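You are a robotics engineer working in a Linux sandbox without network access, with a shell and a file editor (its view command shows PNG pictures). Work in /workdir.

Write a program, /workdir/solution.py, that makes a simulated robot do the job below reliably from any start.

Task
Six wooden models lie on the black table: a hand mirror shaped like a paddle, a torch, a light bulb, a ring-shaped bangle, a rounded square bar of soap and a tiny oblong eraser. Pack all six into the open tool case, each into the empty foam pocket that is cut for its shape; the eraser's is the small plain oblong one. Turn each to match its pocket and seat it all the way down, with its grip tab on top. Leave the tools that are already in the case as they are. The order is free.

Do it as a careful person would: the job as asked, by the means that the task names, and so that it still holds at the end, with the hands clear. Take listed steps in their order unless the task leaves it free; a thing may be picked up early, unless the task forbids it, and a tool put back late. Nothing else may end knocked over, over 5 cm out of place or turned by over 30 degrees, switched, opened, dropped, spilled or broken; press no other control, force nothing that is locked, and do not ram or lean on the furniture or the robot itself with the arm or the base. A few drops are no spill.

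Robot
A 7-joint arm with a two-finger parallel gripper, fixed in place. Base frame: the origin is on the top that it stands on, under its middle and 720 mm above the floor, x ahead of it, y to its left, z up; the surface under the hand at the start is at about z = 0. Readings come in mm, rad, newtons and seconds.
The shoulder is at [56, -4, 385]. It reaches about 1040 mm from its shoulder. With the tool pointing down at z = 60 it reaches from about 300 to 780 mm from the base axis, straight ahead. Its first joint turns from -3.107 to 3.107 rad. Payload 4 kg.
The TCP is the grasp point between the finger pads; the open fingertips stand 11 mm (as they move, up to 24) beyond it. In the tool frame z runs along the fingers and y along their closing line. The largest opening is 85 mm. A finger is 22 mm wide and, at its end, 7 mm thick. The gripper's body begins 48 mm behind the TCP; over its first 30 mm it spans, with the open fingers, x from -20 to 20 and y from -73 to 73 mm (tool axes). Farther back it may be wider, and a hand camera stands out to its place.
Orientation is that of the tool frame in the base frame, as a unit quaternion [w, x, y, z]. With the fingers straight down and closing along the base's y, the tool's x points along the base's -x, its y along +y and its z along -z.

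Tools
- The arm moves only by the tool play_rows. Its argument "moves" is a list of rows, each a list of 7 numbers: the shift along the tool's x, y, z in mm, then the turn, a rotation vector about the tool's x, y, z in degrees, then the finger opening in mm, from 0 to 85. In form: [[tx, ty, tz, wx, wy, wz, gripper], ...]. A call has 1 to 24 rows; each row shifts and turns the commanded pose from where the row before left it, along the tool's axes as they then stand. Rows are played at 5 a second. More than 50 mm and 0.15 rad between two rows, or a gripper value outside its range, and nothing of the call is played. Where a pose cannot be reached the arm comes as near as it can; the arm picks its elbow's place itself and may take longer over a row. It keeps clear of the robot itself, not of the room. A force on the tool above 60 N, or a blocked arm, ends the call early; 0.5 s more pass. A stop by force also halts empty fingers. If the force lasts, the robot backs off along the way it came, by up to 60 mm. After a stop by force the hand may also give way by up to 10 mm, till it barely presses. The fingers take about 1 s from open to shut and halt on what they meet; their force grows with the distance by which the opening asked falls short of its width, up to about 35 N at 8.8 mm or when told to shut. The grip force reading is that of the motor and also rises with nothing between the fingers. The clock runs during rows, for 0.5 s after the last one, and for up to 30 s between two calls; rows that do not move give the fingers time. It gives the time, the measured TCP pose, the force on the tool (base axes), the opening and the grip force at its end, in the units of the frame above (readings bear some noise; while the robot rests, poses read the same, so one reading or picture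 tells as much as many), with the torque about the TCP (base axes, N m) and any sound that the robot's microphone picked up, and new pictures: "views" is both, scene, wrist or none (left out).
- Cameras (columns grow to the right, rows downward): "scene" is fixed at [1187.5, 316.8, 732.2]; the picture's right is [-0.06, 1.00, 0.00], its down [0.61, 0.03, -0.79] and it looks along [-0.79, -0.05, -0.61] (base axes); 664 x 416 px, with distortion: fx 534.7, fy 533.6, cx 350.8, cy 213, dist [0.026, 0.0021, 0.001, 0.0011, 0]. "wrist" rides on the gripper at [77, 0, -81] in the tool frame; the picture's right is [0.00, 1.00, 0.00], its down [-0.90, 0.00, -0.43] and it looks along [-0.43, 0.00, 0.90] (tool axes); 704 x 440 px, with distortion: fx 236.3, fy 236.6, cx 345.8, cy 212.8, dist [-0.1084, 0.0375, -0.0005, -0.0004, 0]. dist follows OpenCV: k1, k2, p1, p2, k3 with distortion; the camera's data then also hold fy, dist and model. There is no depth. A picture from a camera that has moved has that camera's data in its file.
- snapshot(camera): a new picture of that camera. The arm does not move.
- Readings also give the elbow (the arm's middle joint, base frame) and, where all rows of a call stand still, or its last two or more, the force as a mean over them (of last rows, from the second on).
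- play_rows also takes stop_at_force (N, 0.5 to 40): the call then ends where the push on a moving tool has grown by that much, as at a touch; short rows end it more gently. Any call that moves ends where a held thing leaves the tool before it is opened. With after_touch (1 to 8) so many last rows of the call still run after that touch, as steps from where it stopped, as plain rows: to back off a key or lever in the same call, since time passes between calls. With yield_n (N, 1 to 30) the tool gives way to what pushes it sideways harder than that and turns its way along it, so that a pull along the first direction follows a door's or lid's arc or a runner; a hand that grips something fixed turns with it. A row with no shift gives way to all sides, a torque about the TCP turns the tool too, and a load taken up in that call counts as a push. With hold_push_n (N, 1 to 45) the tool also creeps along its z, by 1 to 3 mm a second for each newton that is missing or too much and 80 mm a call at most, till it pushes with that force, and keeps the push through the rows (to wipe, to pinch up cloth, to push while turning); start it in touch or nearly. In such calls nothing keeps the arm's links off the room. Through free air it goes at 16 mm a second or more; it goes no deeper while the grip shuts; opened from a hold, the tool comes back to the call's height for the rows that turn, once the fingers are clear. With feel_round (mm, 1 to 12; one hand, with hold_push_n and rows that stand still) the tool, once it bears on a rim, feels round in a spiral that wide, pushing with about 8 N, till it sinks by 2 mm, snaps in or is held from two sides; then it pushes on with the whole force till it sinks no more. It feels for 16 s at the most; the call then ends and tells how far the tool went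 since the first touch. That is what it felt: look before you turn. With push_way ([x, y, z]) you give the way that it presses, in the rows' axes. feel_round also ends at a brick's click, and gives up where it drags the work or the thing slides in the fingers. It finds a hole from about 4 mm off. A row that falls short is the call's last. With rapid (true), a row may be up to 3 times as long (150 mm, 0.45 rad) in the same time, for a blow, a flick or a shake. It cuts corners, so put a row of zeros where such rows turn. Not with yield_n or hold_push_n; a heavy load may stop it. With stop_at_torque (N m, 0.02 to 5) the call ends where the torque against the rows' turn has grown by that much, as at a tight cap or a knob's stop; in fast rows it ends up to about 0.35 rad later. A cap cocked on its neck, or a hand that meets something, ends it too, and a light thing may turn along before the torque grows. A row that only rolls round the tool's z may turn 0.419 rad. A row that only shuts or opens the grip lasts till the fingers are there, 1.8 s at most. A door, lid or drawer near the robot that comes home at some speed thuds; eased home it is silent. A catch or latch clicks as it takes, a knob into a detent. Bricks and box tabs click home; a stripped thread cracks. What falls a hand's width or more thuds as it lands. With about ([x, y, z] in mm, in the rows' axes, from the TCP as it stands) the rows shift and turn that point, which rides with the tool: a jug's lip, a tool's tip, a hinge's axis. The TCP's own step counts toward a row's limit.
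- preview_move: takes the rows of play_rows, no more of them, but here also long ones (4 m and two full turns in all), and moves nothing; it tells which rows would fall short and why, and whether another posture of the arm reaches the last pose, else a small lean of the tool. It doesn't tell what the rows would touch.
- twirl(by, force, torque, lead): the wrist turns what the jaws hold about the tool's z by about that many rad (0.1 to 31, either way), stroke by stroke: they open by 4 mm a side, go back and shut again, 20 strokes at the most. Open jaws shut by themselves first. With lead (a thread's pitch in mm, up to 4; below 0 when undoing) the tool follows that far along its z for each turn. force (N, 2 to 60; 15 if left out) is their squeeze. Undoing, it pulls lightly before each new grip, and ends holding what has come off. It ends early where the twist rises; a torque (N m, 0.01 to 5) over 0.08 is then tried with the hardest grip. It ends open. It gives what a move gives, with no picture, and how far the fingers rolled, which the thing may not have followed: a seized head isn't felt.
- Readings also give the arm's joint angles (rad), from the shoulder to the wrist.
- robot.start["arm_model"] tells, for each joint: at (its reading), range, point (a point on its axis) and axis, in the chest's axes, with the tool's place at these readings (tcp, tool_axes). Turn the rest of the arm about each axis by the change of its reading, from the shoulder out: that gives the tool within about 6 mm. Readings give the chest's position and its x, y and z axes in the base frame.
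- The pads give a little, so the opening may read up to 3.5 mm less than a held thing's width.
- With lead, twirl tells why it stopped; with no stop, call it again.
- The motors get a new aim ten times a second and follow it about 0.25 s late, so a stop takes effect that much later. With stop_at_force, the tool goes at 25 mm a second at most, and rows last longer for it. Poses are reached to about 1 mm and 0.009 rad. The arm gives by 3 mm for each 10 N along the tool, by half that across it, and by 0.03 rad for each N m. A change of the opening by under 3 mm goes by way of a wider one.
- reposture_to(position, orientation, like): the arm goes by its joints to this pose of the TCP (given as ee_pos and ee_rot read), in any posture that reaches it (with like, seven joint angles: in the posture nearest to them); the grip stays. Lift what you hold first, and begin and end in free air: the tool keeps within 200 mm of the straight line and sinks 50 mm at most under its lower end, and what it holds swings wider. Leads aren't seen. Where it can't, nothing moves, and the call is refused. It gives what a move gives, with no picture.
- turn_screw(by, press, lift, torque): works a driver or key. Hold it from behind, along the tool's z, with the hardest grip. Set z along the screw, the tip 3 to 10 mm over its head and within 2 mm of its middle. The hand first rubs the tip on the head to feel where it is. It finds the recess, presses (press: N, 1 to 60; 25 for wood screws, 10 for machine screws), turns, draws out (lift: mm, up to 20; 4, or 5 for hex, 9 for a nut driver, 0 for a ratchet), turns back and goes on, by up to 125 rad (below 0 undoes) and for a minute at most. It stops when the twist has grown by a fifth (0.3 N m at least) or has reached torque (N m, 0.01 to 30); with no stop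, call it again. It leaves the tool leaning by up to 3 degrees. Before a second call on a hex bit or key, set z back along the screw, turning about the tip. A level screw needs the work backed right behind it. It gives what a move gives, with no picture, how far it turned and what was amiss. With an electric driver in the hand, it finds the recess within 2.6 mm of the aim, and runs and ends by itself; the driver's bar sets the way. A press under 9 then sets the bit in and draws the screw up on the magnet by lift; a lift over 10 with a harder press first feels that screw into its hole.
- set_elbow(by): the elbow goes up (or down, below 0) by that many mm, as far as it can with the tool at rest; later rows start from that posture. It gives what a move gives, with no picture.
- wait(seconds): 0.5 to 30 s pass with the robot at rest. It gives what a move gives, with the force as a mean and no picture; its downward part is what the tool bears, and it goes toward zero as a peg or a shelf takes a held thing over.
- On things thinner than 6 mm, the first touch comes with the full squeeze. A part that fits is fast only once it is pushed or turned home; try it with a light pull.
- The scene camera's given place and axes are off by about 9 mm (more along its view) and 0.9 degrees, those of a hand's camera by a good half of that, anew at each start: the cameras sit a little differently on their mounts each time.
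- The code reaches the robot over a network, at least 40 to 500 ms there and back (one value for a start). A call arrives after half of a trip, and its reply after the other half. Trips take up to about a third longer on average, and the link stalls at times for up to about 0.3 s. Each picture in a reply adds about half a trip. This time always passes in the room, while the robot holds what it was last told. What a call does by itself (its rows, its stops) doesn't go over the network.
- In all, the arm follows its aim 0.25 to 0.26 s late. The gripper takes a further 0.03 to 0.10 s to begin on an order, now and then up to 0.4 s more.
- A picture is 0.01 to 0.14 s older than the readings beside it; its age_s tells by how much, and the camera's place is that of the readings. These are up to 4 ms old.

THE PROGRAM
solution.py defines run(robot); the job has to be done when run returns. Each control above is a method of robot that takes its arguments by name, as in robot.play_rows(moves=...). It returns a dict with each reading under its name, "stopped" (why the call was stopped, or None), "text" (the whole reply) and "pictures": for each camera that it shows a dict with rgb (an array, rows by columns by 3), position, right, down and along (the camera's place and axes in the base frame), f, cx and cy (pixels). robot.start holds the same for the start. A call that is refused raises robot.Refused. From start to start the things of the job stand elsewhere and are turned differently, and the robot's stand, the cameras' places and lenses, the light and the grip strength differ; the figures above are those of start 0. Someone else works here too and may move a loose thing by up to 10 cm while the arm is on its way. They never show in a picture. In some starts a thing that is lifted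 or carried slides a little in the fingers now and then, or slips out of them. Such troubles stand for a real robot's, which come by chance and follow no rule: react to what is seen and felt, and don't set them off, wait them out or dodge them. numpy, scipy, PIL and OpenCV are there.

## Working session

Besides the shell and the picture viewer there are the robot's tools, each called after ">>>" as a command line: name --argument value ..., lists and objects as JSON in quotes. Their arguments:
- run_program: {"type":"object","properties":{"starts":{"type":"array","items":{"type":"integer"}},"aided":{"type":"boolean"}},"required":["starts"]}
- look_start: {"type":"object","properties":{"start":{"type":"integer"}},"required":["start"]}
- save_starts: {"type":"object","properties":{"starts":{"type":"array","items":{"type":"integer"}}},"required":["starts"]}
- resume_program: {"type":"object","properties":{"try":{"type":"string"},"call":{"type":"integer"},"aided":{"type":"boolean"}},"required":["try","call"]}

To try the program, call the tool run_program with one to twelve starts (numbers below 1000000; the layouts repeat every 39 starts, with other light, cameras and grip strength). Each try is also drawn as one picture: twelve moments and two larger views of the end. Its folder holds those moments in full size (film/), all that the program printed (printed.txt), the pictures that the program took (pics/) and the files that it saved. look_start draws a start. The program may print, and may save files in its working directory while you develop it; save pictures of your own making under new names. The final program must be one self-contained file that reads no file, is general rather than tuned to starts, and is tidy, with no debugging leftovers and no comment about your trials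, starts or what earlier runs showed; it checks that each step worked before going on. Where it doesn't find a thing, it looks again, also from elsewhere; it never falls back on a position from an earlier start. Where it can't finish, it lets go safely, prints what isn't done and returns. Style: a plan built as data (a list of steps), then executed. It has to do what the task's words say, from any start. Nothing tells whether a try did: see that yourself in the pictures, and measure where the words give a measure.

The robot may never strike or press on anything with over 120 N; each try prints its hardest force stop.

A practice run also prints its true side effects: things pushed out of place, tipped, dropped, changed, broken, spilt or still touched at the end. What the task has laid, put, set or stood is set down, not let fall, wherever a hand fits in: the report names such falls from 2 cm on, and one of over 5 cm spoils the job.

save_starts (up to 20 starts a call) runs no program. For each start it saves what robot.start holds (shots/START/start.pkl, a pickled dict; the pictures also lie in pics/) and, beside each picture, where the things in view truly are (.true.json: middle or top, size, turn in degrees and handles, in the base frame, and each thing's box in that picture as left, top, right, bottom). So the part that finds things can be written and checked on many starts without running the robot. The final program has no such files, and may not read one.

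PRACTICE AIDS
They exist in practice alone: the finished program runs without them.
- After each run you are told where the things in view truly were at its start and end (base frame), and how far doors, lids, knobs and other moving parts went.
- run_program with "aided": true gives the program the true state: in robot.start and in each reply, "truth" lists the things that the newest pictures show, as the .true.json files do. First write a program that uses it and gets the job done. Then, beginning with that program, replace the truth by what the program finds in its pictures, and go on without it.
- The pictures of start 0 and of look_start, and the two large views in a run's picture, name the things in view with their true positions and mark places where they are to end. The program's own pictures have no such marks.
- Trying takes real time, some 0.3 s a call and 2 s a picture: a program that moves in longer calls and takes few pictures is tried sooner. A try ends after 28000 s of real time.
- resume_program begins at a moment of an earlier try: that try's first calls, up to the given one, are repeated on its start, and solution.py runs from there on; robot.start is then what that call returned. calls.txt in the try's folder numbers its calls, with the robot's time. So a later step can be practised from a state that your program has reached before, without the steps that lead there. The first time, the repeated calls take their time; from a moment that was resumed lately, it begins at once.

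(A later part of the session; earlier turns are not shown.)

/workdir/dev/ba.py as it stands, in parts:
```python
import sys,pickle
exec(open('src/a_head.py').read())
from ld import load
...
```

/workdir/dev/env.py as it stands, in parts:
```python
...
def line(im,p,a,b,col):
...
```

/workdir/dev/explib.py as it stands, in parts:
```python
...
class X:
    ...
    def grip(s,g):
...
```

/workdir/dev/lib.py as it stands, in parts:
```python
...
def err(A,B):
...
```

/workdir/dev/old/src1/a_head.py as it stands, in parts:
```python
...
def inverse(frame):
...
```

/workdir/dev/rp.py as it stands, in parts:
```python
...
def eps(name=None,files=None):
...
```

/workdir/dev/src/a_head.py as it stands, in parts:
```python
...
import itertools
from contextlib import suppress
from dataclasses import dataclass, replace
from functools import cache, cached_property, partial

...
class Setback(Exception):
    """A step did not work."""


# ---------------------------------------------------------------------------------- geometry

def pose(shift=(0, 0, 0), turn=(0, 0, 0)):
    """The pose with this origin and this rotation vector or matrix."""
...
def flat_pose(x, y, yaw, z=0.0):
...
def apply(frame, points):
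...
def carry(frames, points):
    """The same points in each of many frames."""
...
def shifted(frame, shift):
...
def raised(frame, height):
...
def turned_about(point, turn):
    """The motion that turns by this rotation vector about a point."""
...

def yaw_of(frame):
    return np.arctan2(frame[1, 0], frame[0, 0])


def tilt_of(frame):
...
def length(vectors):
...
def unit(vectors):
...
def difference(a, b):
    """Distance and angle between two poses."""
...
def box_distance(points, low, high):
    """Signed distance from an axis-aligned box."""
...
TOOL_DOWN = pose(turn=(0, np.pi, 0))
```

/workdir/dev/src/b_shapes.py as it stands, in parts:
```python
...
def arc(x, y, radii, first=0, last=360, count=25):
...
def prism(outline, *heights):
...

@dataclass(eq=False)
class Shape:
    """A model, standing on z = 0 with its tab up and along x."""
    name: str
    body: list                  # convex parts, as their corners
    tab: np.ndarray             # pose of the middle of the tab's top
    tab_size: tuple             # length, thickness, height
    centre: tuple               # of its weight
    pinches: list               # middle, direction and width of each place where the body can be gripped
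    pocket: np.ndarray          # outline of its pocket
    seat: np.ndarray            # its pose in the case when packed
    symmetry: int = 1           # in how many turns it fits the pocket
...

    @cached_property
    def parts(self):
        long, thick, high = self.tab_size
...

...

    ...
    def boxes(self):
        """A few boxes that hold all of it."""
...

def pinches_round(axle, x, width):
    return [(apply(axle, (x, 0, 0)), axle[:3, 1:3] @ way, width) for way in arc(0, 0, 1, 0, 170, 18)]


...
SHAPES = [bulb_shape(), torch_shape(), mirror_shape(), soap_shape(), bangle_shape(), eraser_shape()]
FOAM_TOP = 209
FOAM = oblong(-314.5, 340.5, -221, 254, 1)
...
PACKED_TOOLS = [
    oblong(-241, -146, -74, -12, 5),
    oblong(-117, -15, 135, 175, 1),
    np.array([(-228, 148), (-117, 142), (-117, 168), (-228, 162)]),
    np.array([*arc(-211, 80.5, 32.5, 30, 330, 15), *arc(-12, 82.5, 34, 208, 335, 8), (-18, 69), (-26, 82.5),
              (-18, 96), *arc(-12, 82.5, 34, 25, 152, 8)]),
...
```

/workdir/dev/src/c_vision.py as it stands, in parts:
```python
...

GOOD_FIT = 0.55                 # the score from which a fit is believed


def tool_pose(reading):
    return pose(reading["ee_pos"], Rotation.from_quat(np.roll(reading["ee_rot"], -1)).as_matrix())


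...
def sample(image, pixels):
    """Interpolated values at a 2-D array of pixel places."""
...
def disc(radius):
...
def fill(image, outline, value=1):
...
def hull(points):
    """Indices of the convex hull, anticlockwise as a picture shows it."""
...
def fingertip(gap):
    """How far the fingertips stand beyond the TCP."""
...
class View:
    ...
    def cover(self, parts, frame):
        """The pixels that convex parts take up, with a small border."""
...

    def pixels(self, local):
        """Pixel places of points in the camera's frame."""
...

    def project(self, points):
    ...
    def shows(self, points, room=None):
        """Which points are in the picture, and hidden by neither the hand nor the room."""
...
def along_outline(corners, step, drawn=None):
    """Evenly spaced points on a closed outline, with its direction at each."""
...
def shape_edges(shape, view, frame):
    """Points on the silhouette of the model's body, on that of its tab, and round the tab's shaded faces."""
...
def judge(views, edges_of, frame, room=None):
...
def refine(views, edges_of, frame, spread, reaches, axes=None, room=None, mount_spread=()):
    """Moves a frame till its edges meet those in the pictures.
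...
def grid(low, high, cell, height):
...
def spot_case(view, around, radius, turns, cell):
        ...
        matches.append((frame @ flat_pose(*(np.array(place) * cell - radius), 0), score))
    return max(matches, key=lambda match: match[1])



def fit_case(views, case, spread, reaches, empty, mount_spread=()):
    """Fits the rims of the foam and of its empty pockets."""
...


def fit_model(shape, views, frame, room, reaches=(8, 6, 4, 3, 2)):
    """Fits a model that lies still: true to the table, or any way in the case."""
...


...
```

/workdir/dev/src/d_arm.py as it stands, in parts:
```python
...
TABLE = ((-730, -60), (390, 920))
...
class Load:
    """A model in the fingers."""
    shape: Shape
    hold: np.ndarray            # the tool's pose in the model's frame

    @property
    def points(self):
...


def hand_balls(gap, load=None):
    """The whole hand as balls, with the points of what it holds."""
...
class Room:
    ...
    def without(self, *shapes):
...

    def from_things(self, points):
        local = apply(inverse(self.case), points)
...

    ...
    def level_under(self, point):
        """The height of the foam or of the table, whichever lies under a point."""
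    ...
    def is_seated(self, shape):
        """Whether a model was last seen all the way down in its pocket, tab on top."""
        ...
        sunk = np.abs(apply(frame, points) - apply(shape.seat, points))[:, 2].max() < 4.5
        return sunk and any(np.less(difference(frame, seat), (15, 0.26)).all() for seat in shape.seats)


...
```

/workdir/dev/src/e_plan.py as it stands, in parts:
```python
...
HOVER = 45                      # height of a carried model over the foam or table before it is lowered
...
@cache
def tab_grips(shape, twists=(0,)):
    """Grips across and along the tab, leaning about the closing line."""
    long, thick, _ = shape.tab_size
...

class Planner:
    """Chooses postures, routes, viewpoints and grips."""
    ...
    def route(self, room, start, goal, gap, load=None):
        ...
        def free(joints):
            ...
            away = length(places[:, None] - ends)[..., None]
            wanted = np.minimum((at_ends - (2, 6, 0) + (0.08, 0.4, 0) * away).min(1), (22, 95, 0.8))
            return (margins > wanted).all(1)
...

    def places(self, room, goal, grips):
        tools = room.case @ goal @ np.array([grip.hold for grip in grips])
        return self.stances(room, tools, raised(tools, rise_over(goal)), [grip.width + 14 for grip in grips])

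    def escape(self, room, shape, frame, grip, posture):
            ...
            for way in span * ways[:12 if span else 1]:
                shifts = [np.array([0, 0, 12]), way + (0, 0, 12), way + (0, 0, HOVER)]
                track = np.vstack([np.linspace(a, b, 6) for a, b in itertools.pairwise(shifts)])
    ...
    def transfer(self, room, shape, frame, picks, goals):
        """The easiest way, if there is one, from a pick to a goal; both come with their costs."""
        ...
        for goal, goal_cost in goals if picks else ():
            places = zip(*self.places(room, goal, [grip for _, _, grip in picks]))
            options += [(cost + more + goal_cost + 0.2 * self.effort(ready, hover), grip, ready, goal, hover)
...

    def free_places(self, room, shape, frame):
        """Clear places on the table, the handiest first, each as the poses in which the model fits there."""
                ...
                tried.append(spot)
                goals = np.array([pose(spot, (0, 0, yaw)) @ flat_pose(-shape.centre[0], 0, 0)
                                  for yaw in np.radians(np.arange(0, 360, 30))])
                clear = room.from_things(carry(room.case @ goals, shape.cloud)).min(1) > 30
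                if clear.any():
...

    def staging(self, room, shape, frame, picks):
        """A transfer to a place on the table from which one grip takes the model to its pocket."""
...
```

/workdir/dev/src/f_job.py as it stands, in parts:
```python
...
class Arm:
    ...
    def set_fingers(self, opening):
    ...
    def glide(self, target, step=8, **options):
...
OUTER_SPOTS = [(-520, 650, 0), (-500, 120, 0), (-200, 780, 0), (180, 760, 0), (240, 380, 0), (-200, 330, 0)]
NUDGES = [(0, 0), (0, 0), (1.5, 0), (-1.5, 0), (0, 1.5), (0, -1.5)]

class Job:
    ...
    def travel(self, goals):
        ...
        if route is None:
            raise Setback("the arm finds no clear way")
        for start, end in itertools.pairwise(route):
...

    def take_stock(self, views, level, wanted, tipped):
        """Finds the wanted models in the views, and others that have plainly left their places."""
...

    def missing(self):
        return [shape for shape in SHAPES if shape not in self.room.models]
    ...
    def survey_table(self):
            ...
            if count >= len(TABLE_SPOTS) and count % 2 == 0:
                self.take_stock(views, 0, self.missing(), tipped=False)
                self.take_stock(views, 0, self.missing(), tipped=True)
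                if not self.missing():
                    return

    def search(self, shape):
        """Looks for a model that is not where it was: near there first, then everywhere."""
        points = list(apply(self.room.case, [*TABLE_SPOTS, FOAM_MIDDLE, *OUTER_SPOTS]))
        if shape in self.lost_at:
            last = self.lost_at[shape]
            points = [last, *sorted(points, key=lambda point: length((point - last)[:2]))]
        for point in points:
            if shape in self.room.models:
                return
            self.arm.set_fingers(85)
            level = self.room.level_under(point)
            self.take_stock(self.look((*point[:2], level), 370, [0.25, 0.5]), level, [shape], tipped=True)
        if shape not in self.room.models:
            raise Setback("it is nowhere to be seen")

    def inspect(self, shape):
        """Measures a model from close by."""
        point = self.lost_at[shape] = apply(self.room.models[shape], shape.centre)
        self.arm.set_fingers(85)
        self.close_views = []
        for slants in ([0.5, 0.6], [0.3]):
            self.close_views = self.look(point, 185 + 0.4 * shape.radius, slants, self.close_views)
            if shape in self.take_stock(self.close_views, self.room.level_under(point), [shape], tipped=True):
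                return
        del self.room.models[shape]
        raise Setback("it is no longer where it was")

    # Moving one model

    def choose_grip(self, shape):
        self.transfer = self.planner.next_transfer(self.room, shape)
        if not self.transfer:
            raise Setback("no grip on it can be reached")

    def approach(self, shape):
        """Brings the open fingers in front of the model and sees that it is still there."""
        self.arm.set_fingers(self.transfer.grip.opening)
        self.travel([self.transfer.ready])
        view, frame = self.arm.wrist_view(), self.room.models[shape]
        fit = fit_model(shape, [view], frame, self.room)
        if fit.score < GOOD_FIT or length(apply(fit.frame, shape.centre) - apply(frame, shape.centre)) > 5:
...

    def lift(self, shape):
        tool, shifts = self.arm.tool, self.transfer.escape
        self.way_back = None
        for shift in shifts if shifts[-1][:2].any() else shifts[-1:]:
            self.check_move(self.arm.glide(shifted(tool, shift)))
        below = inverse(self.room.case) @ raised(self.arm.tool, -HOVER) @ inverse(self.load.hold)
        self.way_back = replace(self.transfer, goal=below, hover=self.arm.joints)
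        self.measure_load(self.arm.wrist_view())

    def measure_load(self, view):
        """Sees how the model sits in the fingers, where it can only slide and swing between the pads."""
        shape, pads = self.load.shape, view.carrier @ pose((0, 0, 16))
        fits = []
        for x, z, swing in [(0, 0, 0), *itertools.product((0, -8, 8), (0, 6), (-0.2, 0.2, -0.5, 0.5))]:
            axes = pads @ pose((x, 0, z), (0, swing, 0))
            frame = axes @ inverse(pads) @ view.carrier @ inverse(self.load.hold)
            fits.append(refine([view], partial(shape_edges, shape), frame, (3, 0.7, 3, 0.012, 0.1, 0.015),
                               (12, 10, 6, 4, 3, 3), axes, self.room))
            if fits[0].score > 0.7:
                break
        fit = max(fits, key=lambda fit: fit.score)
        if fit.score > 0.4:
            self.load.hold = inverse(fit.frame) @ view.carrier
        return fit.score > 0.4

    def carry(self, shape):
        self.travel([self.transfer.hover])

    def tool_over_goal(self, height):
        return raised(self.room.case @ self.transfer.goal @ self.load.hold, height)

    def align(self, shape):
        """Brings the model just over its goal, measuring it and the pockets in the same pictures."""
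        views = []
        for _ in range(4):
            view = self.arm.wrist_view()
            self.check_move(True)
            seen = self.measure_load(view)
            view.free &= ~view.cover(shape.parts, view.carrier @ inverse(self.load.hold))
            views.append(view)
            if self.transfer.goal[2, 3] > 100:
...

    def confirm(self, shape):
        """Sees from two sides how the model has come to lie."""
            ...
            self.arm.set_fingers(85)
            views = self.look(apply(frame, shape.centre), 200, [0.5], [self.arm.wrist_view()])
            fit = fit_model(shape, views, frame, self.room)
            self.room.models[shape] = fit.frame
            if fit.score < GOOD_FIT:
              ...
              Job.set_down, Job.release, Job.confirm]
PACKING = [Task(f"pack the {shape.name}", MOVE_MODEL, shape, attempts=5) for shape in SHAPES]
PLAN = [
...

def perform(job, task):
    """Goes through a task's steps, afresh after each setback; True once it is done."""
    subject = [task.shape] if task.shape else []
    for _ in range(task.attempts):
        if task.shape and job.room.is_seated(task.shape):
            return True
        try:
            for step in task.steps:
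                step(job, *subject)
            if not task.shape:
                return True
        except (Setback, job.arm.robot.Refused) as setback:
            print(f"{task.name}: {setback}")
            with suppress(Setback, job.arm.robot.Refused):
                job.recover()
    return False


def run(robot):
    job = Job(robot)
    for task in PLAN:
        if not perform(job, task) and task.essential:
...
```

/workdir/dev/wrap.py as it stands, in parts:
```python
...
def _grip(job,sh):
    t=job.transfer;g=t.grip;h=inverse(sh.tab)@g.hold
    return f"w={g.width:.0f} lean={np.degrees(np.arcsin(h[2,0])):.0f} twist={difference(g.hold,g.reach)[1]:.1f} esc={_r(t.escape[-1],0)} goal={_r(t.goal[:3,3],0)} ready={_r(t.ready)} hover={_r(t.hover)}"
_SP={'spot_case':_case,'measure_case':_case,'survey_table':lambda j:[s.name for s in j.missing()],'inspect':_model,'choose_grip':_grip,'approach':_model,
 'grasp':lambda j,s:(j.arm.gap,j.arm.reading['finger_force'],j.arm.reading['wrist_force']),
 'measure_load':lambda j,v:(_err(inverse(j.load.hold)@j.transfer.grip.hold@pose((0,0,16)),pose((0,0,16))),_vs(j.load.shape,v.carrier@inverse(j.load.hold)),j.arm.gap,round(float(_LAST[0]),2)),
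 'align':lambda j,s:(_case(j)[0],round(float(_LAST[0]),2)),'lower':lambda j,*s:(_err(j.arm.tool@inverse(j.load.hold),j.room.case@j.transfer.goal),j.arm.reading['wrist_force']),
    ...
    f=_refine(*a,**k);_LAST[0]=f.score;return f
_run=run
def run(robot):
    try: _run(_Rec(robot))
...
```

```bash
cd /workdir/dev; export OMP_NUM_THREADS=1 OPENBLAS_NUM_THREADS=1; cat > ed.py <<'E'
class Ed:
    def __init__(s,p): s.p='/workdir/dev/'+p;s.s=open(s.p).read()
    def __enter__(s): return s
    def __exit__(s,t,*a):
        if t is None: open(s.p,'w').write(s.s)
    def rep(s,a,b): assert s.s.count(a)==1,(s.s.count(a),a);s.s=s.s.replace(a,b)
    def span(s,a,b,new):
        assert s.s.count(a)==1,(s.s.count(a),a);i=s.s.index(a);j=s.s.index(b,i+len(a)) if b else len(s.s);s.s=s.s[:i]+new+s.s[j:]
E
python - <<'E'
from ed import Ed
with Ed('src/a_head.py') as e:
    e.rep("from contextlib import suppress\n","from contextlib import suppress\nfrom copy import copy\n")
    e.rep('''    """A step did not work."""
''','''    """A step did not work."""


class DeadEnd(Setback):
    """A step cannot work as things stand."""
''')
with Ed('src/b_shapes.py') as e:
    e.span('''    @cached_property
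    def rests(self):''','def pinches_round','''    def on_table(self, turn):
        """Its pose when it is turned like this and touches the table, its centre over the origin."""
        frame = pose(turn=turn)
        x, y, _ = apply(frame, self.centre)
        return shifted(frame, (-x, -y, -apply(frame, self.corners)[:, 2].min()))

    @cached_property
    def rests(self):
        """The poses in which it can lie on the table, upright first."""
        if self.axle is not None:
            turns = [roll * self.axle[:3, 0] for roll in (0.5, -0.5, 1, -1, 1.5, -1.5, 2, -2)]
        else:
            planes = ConvexHull(self.corners - self.centre).equations
            normals, heights = planes[:, :3], -planes[:, 3]
            downs = [(0, 0, -1)]
            for down in normals[((normals * heights[:, None]) @ normals.T - heights).max(1) < 0.01]:
                if np.dot(downs, down).max() < 0.9:
                    downs.append(down)
            turns = sorted((turn_onto(down, downs[0]) for down in downs[1:]), key=length)
        return [flat_pose(-self.centre[0], -self.centre[1], 0), *map(self.on_table, turns)]

    @cached_property
    def tilts(self):
        """The poses on an edge from which it settles upright by itself, the flattest first."""
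        def height(turn):
            return apply(self.on_table(turn), self.centre)[2]

        turns = [tilt * axis for tilt in (0.25, 0.5, 0.75, 0.9) for axis in prism(arc(0, 0, 1, 0, 270, 4), 0)]
        return [self.on_table(turn) for turn in turns if self.axle is None
                and height(turn) < min(self.centre[2] + 28, height(turn + 0.15 * unit(turn)) - 0.3)]

    def distance(self, points):
        """Distance from its boxes."""
        return np.min([box_distance(points, *box) for box in self.boxes], axis=0)

    def close_distance(self, points):
        """Distance from the planes of its faces."""
        planes = [np.unique(ConvexHull(part).equations.round(4), axis=0).T for part in self.parts]
        return np.array([np.min([(group @ faces[:3] + faces[3]).max(1) for faces in planes], axis=0)
                         for group in points])


''')
with Ed('src/a_head.py') as e:
    e.rep('''def yaw_of(frame):''','''def turn_onto(a, b):
    """The rotation vector that takes one direction to another."""
    return Rotation.align_vectors([b], [a])[0].as_rotvec()


def yaw_of(frame):''')
with Ed('src/c_vision.py') as e:
    e.rep('''GOOD_FIT = 0.55                 # the score from which a fit is believed
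''','''GOOD_FIT = 0.55                 # the score from which a fit is believed
SURE_FIT = 0.72                 # the score from which no better one is looked for
SLIDING = (8, 8, 0.5, 0.003, 0.003, 0.2)    # how far a pose may be off, along and about x, y and z
ANY_WAY = (6, 6, 6, 0.2, 0.2, 0.2)
UPRIGHT, TIPPED, ASKEW = range(3)           # how a model may lie: on its base, on any face, on other things
''')
    e.rep('''    def pixels(self, local):''','''    def clear_of(self, room):
        """The same view without the places where the room's wooden things are."""
        view, tools = copy(self), np.zeros(self.free.shape, np.uint8)
        for outline in PACKED_TOOLS if self.eye[2, 3] > FOAM_TOP else ():
            local = apply(inverse(self.eye) @ room.case, along_outline(prism(outline, FOAM_TOP), 5)[0])
            if local[:, 2].min() > 5:
                fill(tools, self.pixels(local))
        view.free = self.free & (cv2.dilate(tools, disc(4)) == 0)
        for shape, frame in room.models.items():
            view.free &= ~self.cover(shape.parts, frame)
        return view

    def pixels(self, local):''')
    e.span('''    return max(matches, key=lambda match: match[1])
''','def fit_case','''    return max(matches, key=lambda match: match[1])


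''')
    e.span('def fit_model(',None,'''def fit_model(shape, views, frame, room, spread=None):
    """Fits a model that lies still; unless a spread is given, it stays true to the table."""
    axes = pose(apply(frame, shape.centre))
    if spread is None and frame[2, 3] > 100:
        spread = ANY_WAY
    elif spread is None and shape.axle is not None:
        axle = frame @ shape.axle
        across = unit(np.cross((0, 0, 1), axle[:3, 0]))
        axes = pose(axle[:3, 3], np.column_stack([axle[:3, 0], across, np.cross(axle[:3, 0], across)]))
        spread = (8, 8, 1.5, 0.3, 0.03, 0.2)
    elif spread is None:
        spread = (8, 8, 2, 0.15, 0.15, 0.2) if tilt_of(frame) > 0.15 else SLIDING
    return refine(views, partial(shape_edges, shape), frame, spread, (8, 6, 4, 3, 2), axes, room)


def fit_held_model(shape, view, frame, room):
    """Fits a model in the fingers, and tells whether it has plainly slid or swung between the pads."""
    def silhouette(view, frame):
        return shape_edges(shape, view, frame)[:2]

    closing = view.carrier[:3, 1]
    level = unit(np.cross(closing, (0, 0, -1)))
    pads = pose(apply(view.carrier, (0, 0, 16)), np.column_stack([level, closing, np.cross(level, closing)]))
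    still = refine([view], silhouette, frame, (0.4, 0.5, 0.4, 0.004, 0.004, 0.01), (4, 3, 3), pads, room)
    options = [(max(still.score, 0.45), still)]
    for slide, swing in itertools.product((2, 6, 10), (0, 0.12, -0.12, 0.35, -0.35)) if still.score < 0.92 else ():
        axes = pads @ pose((0, 0, slide), (0, swing, 0))
        spread = (0.4, 0.5, 2.5, 0.005, 0.06 if swing else 0.004, 0.01)
        fit = refine([view], silhouette, axes @ inverse(pads) @ frame, spread, (8, 6, 4, 3, 3), axes, room)
        options.append((fit.score - 0.06 - 0.07 * bool(swing), fit))
    best = max(options, key=lambda option: option[0])[1]
    return best, best is not still


def wood_patches(views, room, level):
    """Middle and radius of each patch on the table or foam that all views show as wood."""
    low, high = (FOAM.min(0) + 8, FOAM.max(0) - 8) if level else np.array(TABLE)
    ground = apply(room.case, grid(low, high, 3, level + 7))
    wood, seen = np.uint8(room.without(*SHAPES).from_things(ground) > 3), False
    for view in views:
        eye = view.eye[:3, 3]
        shown = view.shows(ground, room) & (length(ground - eye) < 2.4 * (eye[2] - level))
        wood &= ~shown | (sample(view.solid, view.project(ground)) > 0.5)
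        seen = seen | shown
    count, labels = cv2.connectedComponents(cv2.morphologyEx(wood & seen, cv2.MORPH_CLOSE, disc(2)))
    patches = [np.float32(ground[labels == label][:, :2]) for label in range(1, count)]
    circles = [cv2.minEnclosingCircle(points) for points in patches if len(points) > 30]
    return [(np.array([*middle, level]), radius) for middle, radius in circles]


def match_shadows(shape, views, room, middle, radius, stances):
    """Poses near a patch, each with how well the model's shadow from each eye matches the wood."""
    cell = max(1.5, shape.radius / 45)
    half, slide = cell * round((shape.radius + 55) / cell), cell * round(min(0.8 * radius + 6, 130) / cell)
    ground = middle + grid([-half - slide] * 2, [half + slide] * 2, cell, 0)
    maps = [np.float32(view.shows(ground, room) * (sample(view.solid, view.project(ground)) - 0.5))
            for view in views]
    for stance, yaw in itertools.product(stances, np.radians(np.arange(0, 360, 7.5 if shape.radius > 80 else 15))):
        frame, match = pose(middle, (0, 0, yaw)) @ stance, 0
        for view, wood in zip(views, maps):
            eye, shadow = view.eye[:3, 3], np.zeros([round(2 * half / cell)] * 2, np.uint8)
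            for part in shape.parts:
                rays = apply(frame, part) - eye
                flat = (eye - middle + rays * (middle[2] - eye[2]) / rays[:, 2:])[:, :2]
                fill(shadow, (flat[hull(flat)] + half) / cell)
            border = cv2.dilate(shadow, disc(4)) - shadow
            template = np.float32(shadow / max(shadow.sum(), 1) - border / max(border.sum(), 1))
            match = match + cv2.matchTemplate(wood, template, cv2.TM_CCORR) / len(views)
        _, score, _, place = cv2.minMaxLoc(match)
        yield score, shifted(frame, (*(np.array(place) * cell - slide), 0))


def guess_poses(shape, views, room, middle, radius, lie):
    """The few poses near a patch that are worth fitting."""
    stances = shape.rests[:1] if lie == UPRIGHT else shape.rests
    if lie == ASKEW:
        slope = min(0.45, 22 / shape.radius)
        turns = [pose(turn=turn) for turn in prism([(0, 0), *arc(0, 0, slope, 0, 300, 6)], 0)]
        stances = [raised(shape.on_table((turn @ rest)[:3, :3]), height) for rest in stances for turn in turns
                   for height in ((0, -16, -32) if middle[2] else (4,)) if -height < shape.radius - 20 or not height]
    guesses = sorted(match_shadows(shape, views, room, middle, radius, stances), key=lambda guess: -guess[0])
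    guesses = [frame for match, frame in guesses if match > max(0.35, guesses[0][0] - 0.15)]
    count = 30 if lie == ASKEW else 6
    return guesses[:count] + [frame for frame in guesses[count:] if tilt_of(frame) < 0.1][:2]


def find_models(shapes, views, room, level, worst_lie):
    """The poses of those of the models that the views show on the table or the foam."""
    views = [view.clear_of(room.without(*shapes)) for view in views]
    fits = []
    for middle, radius in wood_patches(views, room, level):
        around = middle + prism(arc(0, 0, 0.7 * radius, count=9), 7)
        near = sorted((view for view in views if view.shows(around, room).mean() > 0.5),
                      key=lambda view: length(view.eye[:3, 3] - middle))[:3]
        best = 0
        for lie in range(worst_lie + 1 if near else 0):
            if best > SURE_FIT:
                break
            for shape in (shape for shape in shapes if radius > 0.4 * shape.radius):
                guesses = guess_poses(shape, near[:2], room, middle, radius, lie)
                if shape in room.models and length(room.models[shape][:3, 3] - middle) < 80:
                    guesses += [room.models[shape]] if level or lie == ASKEW else []
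                for frame in guesses:
                    fit = fit_model(shape, near, frame, room, ANY_WAY if lie == ASKEW else None)
                    tab = judge(near, lambda view, frame: shape_edges(shape, view, frame)[1:], fit.frame, room)
                    score = fit.score - 0.06 * (lie == ASKEW) - max(0.45 - fit.seen, 0)
                    best = max(best, score)
                    if score > GOOD_FIT:
                        fits.append((score + 0.3 * tab.score + 0.05 * (tilt_of(fit.frame) < 0.15), shape, fit.frame))
    found = {}
    for _, shape, frame in sorted(fits, key=lambda fit: -fit[0]):
        if shape not in found and all(other.distance(apply(inverse(place) @ frame, shape.centre)) > 0
                                      for other, place in found.items()):
            found[shape] = frame
    return found
''')
with Ed('src/d_arm.py') as e:
    e.rep('''    hold: np.ndarray            # the tool's pose in the model's frame

''','''    hold: np.ndarray            # the tool's pose in the model's frame, as last seen
    settled: np.ndarray = None  # the same when it was gripped or last slid

''')
    e.rep('''        return sunk and any(''','''        return sunk and tilt_of(frame) < 0.15 and any(''')
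with Ed('src/e_plan.py') as e:
    e.span('''@dataclass
class Grip:''','''@dataclass
class Transfer''','''@dataclass(eq=False)
class Grip:
    hold: np.ndarray            # the tool's pose in the model's frame once the fingers are shut
    reach: np.ndarray           # the same before that; it differs where shutting turns the model
    width: float
    opening: float
    cost: float
    packs: bool = False         # whether it is true and deep enough to seat the model with


''')
    e.span('''@cache
def tab_grips''','class Planner','''def tab_grips(shape):
    """Grips across and along the tab, leaning about the closing line."""
    long, thick, _ = shape.tab_size
    full = min(14.5, (shape.seat @ shape.tab)[2, 3] - FOAM_TOP - 1.5)
    overhang = shape.centre[0] - shape.tab[0, 3]
    balance = np.clip(overhang, min(11 - long / 2, 0), max(long / 2 - 11, 0))
    kinds = [(full, 0), (8, 0), (full, 0.3), (full, -0.3), (full, 0.6), (full, -0.6)]
    for quarter, lean, (depth, twist) in itertools.product(range(4), np.radians(np.arange(-60, 61, 5)), kinds):
        lengthwise, sunk = quarter % 2, depth - 11 * abs(np.sin(lean))
        if sunk < 2 or lengthwise and twist:
            continue
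        width, along = (long, 0) if lengthwise else (thick, balance)
        middle = shape.tab @ flat_pose(along, 0, quarter * np.pi / 2) @ TOOL_DOWN
        hold = (middle @ pose((0, 0, 0.7 * sunk), (0, lean, 0))
                @ pose((0, 0, 0.3 * sunk / np.cos(lean) - fingertip(width))))
        cost = ((1.2 if lengthwise else 0.08 * abs(overhang - balance) * (1 + 2 * max(lean, 0)))
                + (1.5 if lean > 0 else 3) * lean ** 2 + 4 * abs(twist) + 0.5 * (full - depth))
        yield Grip(hold, turned_about(middle[:3, 3], (0, 0, twist)) @ hold, width, width + 26 + 25 * abs(twist),
                   cost, packs=(depth, twist) == kinds[0] and lean > -0.62)


def body_grips(shape):
    """Grips on the body from all round, for a model whose tab is out of reach."""
    depths = (7, 2) if shape.axle is None else (7,)
    for (middle, way, width), side, lean, depth in itertools.product(
            shape.pinches, (0, np.pi), np.radians(np.arange(0, 360, 5 if shape.axle is None else 15)), depths):
        hold = (pose(middle, turn_onto((0, 1, 0), way)) @ pose(turn=(0, lean, 0))
                @ pose((0, 0, depth - fingertip(width)), (0, 0, side)))
        yield Grip(hold, hold, width, width + 14, 6.5 - 0.3 * depth)


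@cache
def grips_on(shape):
    """All grips in which only the pads touch the model."""
    grips = [*tab_grips(shape), *body_grips(shape)]
    balls = np.array([hand_balls(grip.width + 3) for grip in grips])
    distances = shape.close_distance(carry(np.array([grip.hold for grip in grips]), balls[..., :3]))
    return list(itertools.compress(grips, (distances > balls[..., 3] - 1.5).all(1)))


def clears_table(frame, grip):
    """Whether the hand, open or shut, stays above the table with this grip on a model that lies so."""
    up = (frame @ grip.hold)[2]
    return up[2] < -0.2 and all((balls[:, :3] @ up[:3] + up[3] - balls[:, 3]).min() > 3
                                for balls in map(hand_balls, (grip.width, grip.opening)))


@cache
def stages(shape):
    """The poses in which a model can be let go on the table, best first.

    Each comes with the grips that suit it, and those among them that lead on to a better pose.
    """
    upright, *tipped = shape.rests
    result, useful = [], {grip: 0 for grip in grips_on(shape) if grip.packs}
    for frame in [upright, *shape.tilts, *tipped]:
        grips = [grip for grip in grips_on(shape) if clears_table(frame, grip)]
        stays = any(frame is rest for rest in shape.rests)
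        onward = {grip: useful[grip] for grip in grips if grip in useful and stays}
        if onward or not stays:
            result.append((frame, set(grips), onward))
            useful = dict.fromkeys(grips, 3 * tilt_of(frame)) | useful
    return result


def rise_over(shape, frame):
    """How far a model is lifted from where it lies or is to lie."""
    lowest = apply(frame, shape.corners)[:, 2].min()
    return HOVER + (max(FOAM_TOP - lowest, 0) if lowest > 100 else 0)


''')
    e.rep("at_ends - (2, 6, 0)","at_ends - (2, 6, 0.2)")
    e.rep('''    def places(self, room, goal, grips):
        tools = room.case @ goal @ np.array([grip.hold for grip in grips])
        return self.stances(room, tools, raised(tools, rise_over(goal)), [grip.width + 14 for grip in grips])
''','''    def places(self, room, shape, goal, grips):
        tools = room.case @ goal @ np.array([grip.hold for grip in grips])
        return self.stances(room, tools, raised(tools, rise_over(shape, goal)), [grip.width + 14 for grip in grips])
''')
    e.rep("way + (0, 0, HOVER)]","way + (0, 0, rise_over(shape, frame))]")
    e.rep("self.places(room, goal, [grip for","self.places(room, shape, goal, [grip for")
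    e.rep("def free_places(self, room, shape, frame):","def free_places(self, room, shape, frame, stage):")
    e.rep('''                goals = np.array([pose(spot, (0, 0, yaw)) @ flat_pose(-shape.centre[0], 0, 0)
                                  for yaw in np.radians(np.arange(0, 360, 30))])
''','''                goals = np.array([pose(spot, (0, 0, yaw)) @ stage for yaw in np.radians(np.arange(0, 360, 30))])
''')
    e.span('    def staging(',None,'''    def staging(self, room, shape, frame, picks, stage, onward):
        """A transfer to a place on the table where the onward grips, given with their costs, are in reach."""
        grips = sorted(onward, key=lambda grip: onward[grip] + grip.cost)[:24]
        later = [onward[grip] for grip in grips]
        for goals in itertools.islice(self.free_places(room, shape, frame, stage), 6 if picks else 0):
            costs = [(self.picks(room, room.case @ goal, grips)[0] + later).min() if grips else 0 for goal in goals]
            if found := self.transfer(room, shape, frame, picks, zip(goals, costs)):
                return found
        return None

    def next_transfer(self, room, shape):
        """Straight to the pocket where one grip serves both ends; else to the table, as upright as can be."""
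        frame, room = room.models[shape], room.without(shape)
        grips = [grip for grip in grips_on(shape) if clears_table(frame, grip)]
        picks = [pick for pick in zip(*self.picks(room, frame, grips), grips) if np.isfinite(pick[0])] if grips else []
        picks.sort(key=lambda pick: pick[0])
        found = self.transfer(room, shape, frame, [pick for pick in picks if pick[2].packs],
                              [(seat, 0) for seat in shape.seats])
        for stage, suited, onward in stages(shape):
            if found:
                break
            if stage is shape.rests[0]:
                to_seat = np.min([self.places(room, shape, seat, onward)[0] for seat in shape.seats], axis=0)
                onward = dict(zip(onward, to_seat))
            found = self.staging(room, shape, frame, [pick for pick in picks if pick[2] in suited][:40], stage, onward)
        return found
''')
E
cat > t12.py <<'E'
from rp import *
for sh in SHAPES:
    t=time.time();G=grips_on(sh);st=stages(sh)
    print(sh.name,len(G),sum(g.packs for g in G),round(time.time()-t,1),'rests',[round(np.degrees(tilt_of(r))) for r in sh.rests],'tilts',[round(np.degrees(tilt_of(r))) for r in sh.tilts])
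    print('   ',[(round(np.degrees(tilt_of(f))),len(g),len(o),round(np.degrees(min(o.values())/3)),sum(v==min(o.values()) for v in o.values())) for f,g,o in st if o])
E
python t12.py
```

```text
bulb 708 80 0.3 rests [0, 28, 28, 55, 55, 82, 82, 109, 109] tilts []
    [(0, 377, 80, 0, 80), (28, 361, 348, 0, np.int64(348)), (28, 360, 348, 0, np.int64(348)), (55, 275, 272, 0, np.int64(263)), (55, 274, 271, 0, np.int64(263)), (82, 27, 19, 0, np.int64(17)), (82, 27, 19, 0, np.int64(17)), (109, 52, 8, 82, np.int64(8)), (109, 52, 8, 82, np.int64(8))]
torch 619 77 0.3 rests [0, 29, 29, 57, 57, 86, 86, 114, 114] tilts []
    [(0, 362, 77, 0, 77), (29, 358, 342, 0, np.int64(342)), (29, 352, 336, 0, np.int64(336)), (57, 111, 85, 0, np.int64(69)), (57, 102, 83, 0, np.int64(67)), (86, 72, 42, 0, np.int64(14)), (86, 66, 39, 0, np.int64(14)), (114, 60, 34, 57, np.int64(4)), (114, 58, 31, 57, np.int64(4))]
mirror 490 80 0.2 rests [0, 90, 90, 90, 90, 154, 154] tilts [14, 14, 14, 29, 29]
    [(0, 338, 80, 0, 80), (90, 22, 22, 0, np.int64(20)), (90, 22, 22, 0, np.int64(20)), (90, 166, 132, 0, np.int64(98)), (90, 148, 122, 0, np.int64(98)), (154, 77, 57, 90, np.int64(57)), (154, 77, 77, 90, np.int64(57))]
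soap 792 80 0.4 rests [0, 90, 90, 90, 90, 120, 120, 144, 144, 180] tilts [14, 14, 14, 14, 29, 29, 29, 29, 43, 43, 43, 43, 52, 52, 52, 52]
    [(0, 412, 80, 0, 80), (90, 127, 97, 0, np.int64(62)), (90, 88, 58, 0, np.int64(20)), (90, 127, 97, 0, np.int64(62)), (90, 88, 58, 0, np.int64(20)), (120, 74, 50, 14, np.int64(3)), (120, 74, 50, 14, np.int64(3)), (144, 78, 38, 43, np.int64(5)), (144, 78, 66, 43, np.int64(5)), (180, 184, 180, 90, np.int64(80))]
bangle 484 76 0.3 rests [0, 90, 90, 90, 90, 90, 90, 90, 164] tilts [14, 14, 14, 14, 29, 29, 29, 29, 43, 43, 43, 43, 52, 52, 52]
    [(0, 322, 76, 0, 76), (90, 48, 24, 14, np.int64(24)), (90, 110, 87, 0, np.int64(80)), (90, 52, 52, 0, np.int64(47)), (90, 62, 62, 0, np.int64(57)), (90, 51, 51, 0, np.int64(46)), (90, 48, 48, 0, np.int64(23)), (164, 74, 29, 90, np.int64(6))]
eraser 920 80 0.4 rests [0, 93, 93, 127, 127, 180] tilts [14, 14, 14, 14, 29, 29, 29, 29, 43, 43, 43, 43, 52, 52]
    [(0, 328, 80, 0, 80), (93, 91, 53, 0, np.int64(25)), (93, 91, 53, 0, np.int64(25)), (127, 86, 26, 29, np.int64(4)), (127, 86, 28, 29, np.int64(4)), (180, 184, 106, 93, np.int64(16))]
```

```bash
cd /workdir/dev; export OMP_NUM_THREADS=1 OPENBLAS_NUM_THREADS=1; python - <<'E'
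from ed import Ed
with Ed('src/b_shapes.py') as e:
    e.rep('''            downs = [(0, 0, -1)]
            for down in normals[((normals * heights[:, None]) @ normals.T - heights).max(1) < 0.01]:
''','''            stable = (((normals * heights[:, None]) @ normals.T - heights).max(1) < 0.01) & (heights < 60)
            downs = [(0, 0, -1)]
            for down in normals[stable][np.argsort(heights[stable])]:
''')
    e.rep("(0.25, 0.5, 0.75, 0.9)","(0.25, 0.5, 0.75, 0.9, 1.1)")
    e.rep("self.centre[2] + 28","self.centre[2] + 32")
with Ed('src/f_job.py') as e:
    e.rep("NUDGES = [(0, 0), (0, 0), (1.5, 0), (-1.5, 0), (0, 1.5), (0, -1.5)]","NUDGES = [(0, 0), (0, 0), (2, 0), (-2, 0), (0, 2), (0, -2)]")
    e.span('    def take_stock(','    def missing(','''    def take_stock(self, views, level, wanted, worst_lie):
        """Finds the wanted models in the views, and others that have plainly left their places."""
        for shape, frame in self.room.models.items():
            if shape not in wanted and not level and frame[2, 3] < 100:
                fit = judge(views, partial(shape_edges, shape), frame, self.room)
                if fit.seen > 0.8 and fit.score < 0.3:
                    wanted = [*wanted, shape]
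        found = find_models(wanted, views, self.room, level, worst_lie)
        self.room.models.update(found)
        return found

''')
    e.rep('''                self.take_stock(views, 0, self.missing(), tipped=False)
                self.take_stock(views, 0, self.missing(), tipped=True)
''','''                self.take_stock(views, 0, self.missing(), UPRIGHT)
                self.take_stock(views, 0, self.missing(), TIPPED)
''')
    e.span('    def search(','    def lift(','''    def search(self, shape):
        """Looks for a model that is not where it was: near there first, then everywhere."""
        points = list(apply(self.room.case, [*TABLE_SPOTS, FOAM_MIDDLE, *OUTER_SPOTS]))
        if shape in self.lost_at:
            last = self.lost_at[shape]
            points = [last, *sorted(points, key=lambda point: length((point - last)[:2]))]
        for point in points:
            if shape in self.room.models:
                return
            self.arm.set_fingers(85)
            level = self.room.level_under(point)
            with suppress(DeadEnd):
                self.take_stock(self.look((*point[:2], level), 370, [0.25, 0.5]), level, [shape], ASKEW)
        if shape not in self.room.models:
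            raise DeadEnd("it is nowhere to be seen")

    def inspect(self, shape):
        """Measures a model from close by."""
        point = self.lost_at[shape] = apply(self.room.models[shape], shape.centre)
        self.arm.set_fingers(85)
        self.close_views = []
        for slants in ([0.5, 0.6], [0.3]):
            self.close_views = self.look(point, 185 + 0.4 * shape.radius, slants, self.close_views)
            if shape in self.take_stock(self.close_views, self.room.level_under(point), [shape], ASKEW):
                return
        del self.room.models[shape]
        raise Setback("it is no longer where it was")

    # Moving one model

    def choose_grip(self, shape):
        self.transfer = self.planner.next_transfer(self.room, shape)
        if not self.transfer:
            raise DeadEnd("no grip on it can be reached")

    def approach(self, shape):
        """Brings the open fingers in front of the model and sees that it is still there."""
        self.arm.set_fingers(self.transfer.grip.opening)
        self.travel([self.transfer.ready])
        views = [view.clear_of(self.room.without(shape)) for view in (self.arm.wrist_view(), *self.close_views)]
        frame = self.room.models[shape]
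        fit = fit_model(shape, views[:1], frame, self.room, SLIDING)
        away = length(apply(fit.frame, shape.centre) - apply(frame, shape.centre))
        if fit.seen > 0.2 and (fit.score < 0.45 or away > 5):
            raise Setback("it has been moved")
        self.room.models[shape] = fit_model(shape, views, frame, self.room).frame

    def grasp(self, shape):
        grip = self.transfer.grip
        target = self.room.models[shape] @ grip.reach
        self.check_move(self.arm.glide(target, 5, stop_at_force=12) or difference(self.arm.tool, target)[0] < 4)
        miss = (inverse(target) @ self.arm.tool)[:3, 3] * (1, 0, 1)
        self.arm.set_fingers(0)
        if not max(grip.width - 6, 1) < self.arm.gap < grip.width + 3:
            width = self.arm.gap
            self.arm.set_fingers(grip.opening)
            raise Setback(f"the fingers shut to {width:.0f} mm instead of {grip.width:.0f} mm")
        self.load = Load(shape, grip.hold @ pose(miss), grip.hold @ pose(miss))

''')
    e.span('    def lift(','    def confirm(','''    def lift(self, shape):
        tool, shifts = self.arm.tool, self.transfer.escape
        below = shifted(self.room.models.pop(shape), shifts[-1] * (1, 1, 0))
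        self.way_back = None
        for shift in shifts if shifts[-1][:2].any() else shifts[-1:]:
            self.check_move(self.arm.glide(shifted(tool, shift)))
        below = below @ self.transfer.grip.reach @ inverse(self.transfer.grip.hold)
        self.way_back = replace(self.transfer, goal=inverse(self.room.case) @ below, hover=self.arm.joints)
        self.measure_load()
        if difference(self.load.hold, self.transfer.grip.hold)[0] > 7:
            raise Setback("it has slid in the fingers")

    def measure_load(self):
        """Sees how the model sits in the fingers; returns the rest of the view."""
        view, load = self.arm.wrist_view(), self.load
        self.check_move(True)
        fit, slid = fit_held_model(load.shape, view.clear_of(self.room), view.carrier @ inverse(load.settled),
                                   self.room)
        load.hold = inverse(fit.frame) @ view.carrier
        if slid:
            load.settled = load.hold
        view.free &= ~view.cover(load.shape.parts, fit.frame)
        return view

    def carry(self, shape):
        self.travel([self.transfer.hover])

    def tool_over_goal(self, height):
        return raised(self.room.case @ self.transfer.goal @ self.load.hold, height)

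    def track_case(self, views):
        """Corrects the case's pose by the pockets that these views show."""
        fit = fit_case(views, self.room.case, (1, 1, 0.2, 5e-4, 5e-4, 0.003), (6, 4, 3), self.unpacked())
        if fit.score < 0.4 and fit.seen > 0.1:
            case, _ = spot_case(views[0], self.room.case, 110, np.radians(np.arange(-21, 22, 1.5)), 4)
            fit = fit_case(views, case, (8, 8, 0.2, 5e-4, 5e-4, 0.03), (12, 8, 6, 4, 3), self.unpacked())
        if fit.score > GOOD_FIT:
            self.room.move_case(fit.frame)

    def align(self, height):
        """Brings the model this high over its goal, measuring it and the pockets in the same pictures."""
        views = []
        for _ in range(3):
            views.append(self.measure_load())
            if self.transfer.goal[2, 3] > 100:
                self.track_case(views)
            target = self.tool_over_goal(height)
            close = np.less(difference(self.arm.tool, target), (3, 0.04)).all()
            self.arm.glide(target, 5, stop_at_force=8)
            self.check_move(True)
            if close:
                return

    def lower(self, nudge):
        """Lowers the model till it stands; returns how far that is above its goal."""
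        seated = shifted(self.tool_over_goal(0), self.room.case[:3, :2] @ nudge)
        if any(nudge):
            self.arm.glide(raised(seated, self.arm.aim[2, 3] - seated[2, 3]))
        if self.arm.glide(raised(seated, 8), 2, stop_at_force=5):
            self.arm.glide(raised(seated, -12), 1, stop_at_force=5)
        self.check_move(True)
        return self.arm.tool[2, 3] - seated[2, 3]

    def set_down(self, shape):
        """Sets the model down, afresh if it stops short; well inside its pocket it needs no third try."""
        depth = rise_over(shape, self.transfer.goal) - HOVER
        for count, nudge in enumerate(NUDGES):
            self.align(depth + 8)
            if self.lower(nudge) < (max(0.55 * depth, 10) if count else 5.5):
                return
            rise = self.tool_over_goal(depth + 12)[2, 3] - self.arm.aim[2, 3]
            self.check_move(self.arm.glide(raised(self.arm.aim, max(rise, 5))))
        raise Setback("it does not go all the way down")

    def release(self, shape):
        """Opens the fingers and draws them up along their pads."""
        frame = self.room.models[shape] = self.arm.tool @ inverse(self.load.hold)
        self.load = None
        self.arm.set_fingers(self.transfer.grip.width + 14)
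        closing = self.arm.tool[:3, 1]
        upward = unit((0, 0, 1) - closing[2] * closing)
        self.check_move(self.arm.glide(shifted(self.arm.tool, rise_over(shape, frame) * upward)))

''')
    e.rep('''            views = self.look(apply(frame, shape.centre), 200, [0.5], [self.arm.wrist_view()])
            fit = fit_model(shape, views, frame, self.room)
''','''            views = self.look(apply(frame, shape.centre), 200, [0.5], [self.arm.wrist_view()])
            fit = fit_model(shape, [view.clear_of(self.room.without(shape)) for view in views], frame, self.room)
''')
    e.rep('raise Setback("the arm finds no clear way")','raise DeadEnd("the arm finds no clear way")')
    e.rep("attempts=5)","attempts=8)")
    e.span('def perform(','def run(','''def perform(job, task):
    """Goes through a task's steps, afresh after each setback; True once it is done."""
    subject = [task.shape] if task.shape else []
    for _ in range(task.attempts):
        try:
            for step in task.steps:
                if task.shape and step is not Job.confirm and job.room.is_seated(task.shape):
                    return True
                step(job, *subject)
            if not task.shape or job.room.is_seated(task.shape):
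                return True
        except (Setback, job.arm.robot.Refused) as setback:
            print(f"{task.name}: {setback}")
            with suppress(Setback, job.arm.robot.Refused):
                job.recover()
            if isinstance(setback, DeadEnd) and task.shape:
                break
    return False


''')
with Ed('src/d_arm.py') as e:
    e.rep('''    def from_things(self, points):''','''    def move_case(self, case):
        """Gives the case a new pose; what lies in it goes along."""
        motion, self.case = case @ inverse(self.case), case
        self.models.update({shape: motion @ frame for shape, frame in self.models.items() if frame[2, 3] > 100})

    def from_things(self, points):''')
with Ed('wrap.py') as e:
    e.rep("lambda j,v:(_err(inverse(j.load.hold)@j.transfer.grip.hold@pose((0,0,16)),pose((0,0,16))),_vs(j.load.shape,v.carrier@inverse(j.load.hold)),j.arm.gap,round(float(_LAST[0]),2))","lambda j:(_err(inverse(j.load.hold)@j.transfer.grip.hold@pose((0,0,16)),pose((0,0,16))),_vs(j.load.shape,j.arm.tool@inverse(j.load.hold)),j.arm.gap,_HELD[0])")
    e.rep("_run=run\n","""_HELD=[0];_fit_held=fit_held_model
def fit_held_model(*a):
    f,s=_fit_held(*a);_HELD[0]=f'{f.score:.2f}/{f.seen:.1f}'+' SLID'*s;return f,s
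_run=run
""")
    e.rep("goal={_r(t.goal[:3,3],0)}","goal={_r(t.goal[:3,3],0)} tilt={np.degrees(tilt_of(t.goal)):.0f}")
E
cat > t11.py <<'E'
from rp import *
import sys
MID={'mirror':18,'torch':29,'soap':19.5,'eraser':15.5,'bulb':38,'bangle':16}
for n in sys.argv[1:]:
    for e in eps(n):
      sh=e['shape'];room=e['room'];room.models={s:room.case@s.seat for s in SHAPES[:SHAPES.index(sh)]}
      for i,v,t in e['hand'][:3]:
        F=v.carrier@inverse(e['tool'])@e['frame'];f,slid=fit_held_model(sh,v.clear_of(room),F,room)
        ux=unit(np.cross(v.carrier[:3,1],(0,0,-1)));d=apply(f.frame,(0,0,MID[n]))-t['centre'];dt=np.degrees(tilt_of(f.frame))-t['tilt']
        if slid or abs(d@ux)>1.5 or abs(d[2])>2.5 or abs(dt)>3 or f.score<.65: print(n[:3],e['run'][9:],i,e['grip'][:-10],f"T{t['tilt']} err {d@ux:4.1f} {d[2]:4.1f} {dt:2.0f} score {f.score:.2f} seen {f.seen:.1f}",slid,err(f.frame,F)[4].round(1))
E
(python t11.py torch bulb mirror > o1.txt &  python t11.py soap eraser bangle > o2.txt; wait); cat o1.txt o2.txt; (python t3.py 0 1 2 3 4 5 6 7 8 9 10 11 12 13 > o1.txt & python t3.py 14 15 16 17 18 19 20 21 22 23 24 25 26 27 > o2.txt; wait); cat o1.txt o2.txt | sed -E 's#/[0-9]{3}##g'
```

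```text
tor 4 114 w=7 lean=-15 T6 err -0.8 -2.3 -0 score 0.97 seen 0.6 True 5.8
tor 4 116 w=7 lean=-15 T0 err -0.7 -0.4  1 score 0.91 seen 0.6 True 7.5
tor 10 131 w=7 lean=50 T1 err  0.1  2.7 -1 score 0.83 seen 0.3 False 0.0
tor 10 207 w=7 lean=50 T8 err  4.2 12.6 -7 score 0.80 seen 0.3 False -0.0
tor 10 209 w=7 lean=50 T9 err  3.5 12.6 -8 score 0.79 seen 0.3 False 0.0
bul 4 83 w=8 lean=10 T1 err  0.2  0.4 -1 score 0.93 seen 0.8 True 0.0
bul 4 85 w=8 lean=10 T1 err  0.3 -0.0  0 score 0.93 seen 0.8 True 0.0
bul 5 82 w=26 lean=20 T3 err  0.9  0.6 -2 score 0.95 seen 0.7 True -0.4
bul 5 84 w=26 lean=20 T2 err  1.3  4.2 -1 score 0.91 seen 0.7 False -0.2
bul 9 52 w=26 lean=30 T4 err  0.8  0.1 -3 score 0.90 seen 0.7 False -0.1
bul 10 44 w=8 lean=-0 T2 err -1.0 -1.2  1 score 0.90 seen 0.8 True 0.1
soa 4 210 w=7 lean=-15 T0 err  0.2 -1.5  0 score 0.63 seen 0.8 False -0.0
era 5 314 w=22 lean=-20 T0 err  0.8 -1.3  0 score 0.92 seen 0.4 True -0.0
era 5 316 w=22 lean=-20 T11 err  3.9  2.2 18 score 0.97 seen 0.5 True -0.0
era 5 353 w=22 lean=15 T4 err  0.2  2.9  1 score 0.95 seen 0.5 False -0.0
ban 5 278 w=12 lean=25 T0 err  0.3  0.5  0 score 0.54 seen 0.1 False -0.0
ban 5 283 w=12 lean=25 T0 err  1.2  1.2  0 score 0.55 seen 0.1 False -0.0
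ban 5 285 w=12 lean=25 T0 err  0.8  0.8  0 score 0.52 seen 0.1 False -0.0
ban 9 241 w=12 lean=50 T0 err  0.5  0.6  0 score 0.63 seen 0.1 False -0.0
ban 9 246 w=12 lean=50 T3 err -0.3  1.0 -1 score 0.72 seen 0.1 True -0.0
ban 9 248 w=12 lean=50 T2 err -0.0 -0.5 -0 score 0.56 seen 0.1 True 0.1
0 0 bul:S-5 tor:E25 mir:S-0 soa:E15 ban:S5 era:S-5 6
1 0 bul:S-5 tor:S-30* tor:E5 mir:S-0 soa:S15 ban:S-0 era:E15 4
2 0 bul:E15 tor:S-5 mir:S10>80 soa:S5 ban:S-20 era:S10 5
3 0 bul:S-0 tor:E-0 mir:S30tw>50* mir:S-0 soa:S-0 ban:S5 era:S-0 5
4 0 bul:E40>25* bul:S10 tor:S-15 mir:S45tw>80* mir:E20 soa:S-15 ban:S10 era:S45 16
5 0 bul:S30* bul:E20 tor:S-25 mir:S-0* mir:E45 soa:S50 ban:S5* ban:E25 era:E15 17
6 0 bul:S-0 tor:S-25* tor:E-0 mir:S-0 soa:S10 ban:S-0 era:S-5 4
7 0 bul:S25 tor:E-0 mir:S-0>80 soa:E30 ban:S-5 era:S-5 4
8 0 bul:S-25* bul:E-20 tor:S-25 mir:S5* mir:E40 soa:E45 ban:S20* ban:E25 era:S30 18
9 0 bul:E25 tor:E-10 mir:E-15>80* mir:S20 soa:S15 ban:E50 era:S30 10
10 0 bul:S-0 tor:S50 mir:E50 soa:E50 ban:S-0 era:S-25 4
11 0 bul:S10 tor:E-10 mir:S5>80* mir:E20 soa:S5 ban:S20* ban:S10 era:E40>25 22
12 1 bul:S-0 tor:E15 mir:S-25tw>120* mir:S20 soa:S25 ban:S5 era:S-25 20
13 0 bul:S-0 tor:S45 mir:S40>120 soa:S-0 ban:S-0 era:S-5 4
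14 0 bul:S-25 tor:E-0 mir:S-25>80 soa:S10 ban:S20 era:S-0 7
15 0 bul:E45 tor:S-15 mir:S35 soa:S-20 ban:S-20 era:E20 5
16 0 bul:S-0 tor:E50* tor:E5 mir:S30 soa:E30 ban:E-25 era:S-0 5
17 0 bul:S-0 tor:E55 mir:S-0>50 soa:S5 ban:S-0 era:S-25 4
18 0 bul:E-10 tor:E10 mir:S-20>170 soa:S-0 ban:S-0 era:S-0 4
19 0 bul:S20* bul:E-20 tor:S-25 mir:S-5* mir:E50 soa:S40 ban:S20* ban:E25 era:S30 21
20 1 bul:S-0 tor:E30 mir:S-5>25 soa:S20 ban:S-0 era:S-5 3
21 0 bul:S-25 tor:E40* tor:E5 mir:S-5>50 soa:S5 ban:S-5 era:S-0 4
22 0 bul:S-0 tor:S-15 mir:E50* mir:S-5 soa:S20 ban:S-10 era:S-0 5
23 0 bul:S-10 tor:S50 mir:S-0 soa:E20 ban:S-0 era:S-5 4
24 0 bul:S-0 tor:S30tw* tor:E25 mir:S-5>80 soa:E20 ban:S-0 era:S-15 4
25 0 bul:S-0 tor:S45 mir:S-15 soa:S5 ban:S-0 era:S-5 3
26 0 bul:S-0 tor:S50 mir:S35tw>170* mir:S-10 soa:E15 ban:S-0 era:S-35 21
27 0 bul:S-0 tor:E5 mir:S-25>80 soa:S-0 ban:S-0 era:S-5 6
```

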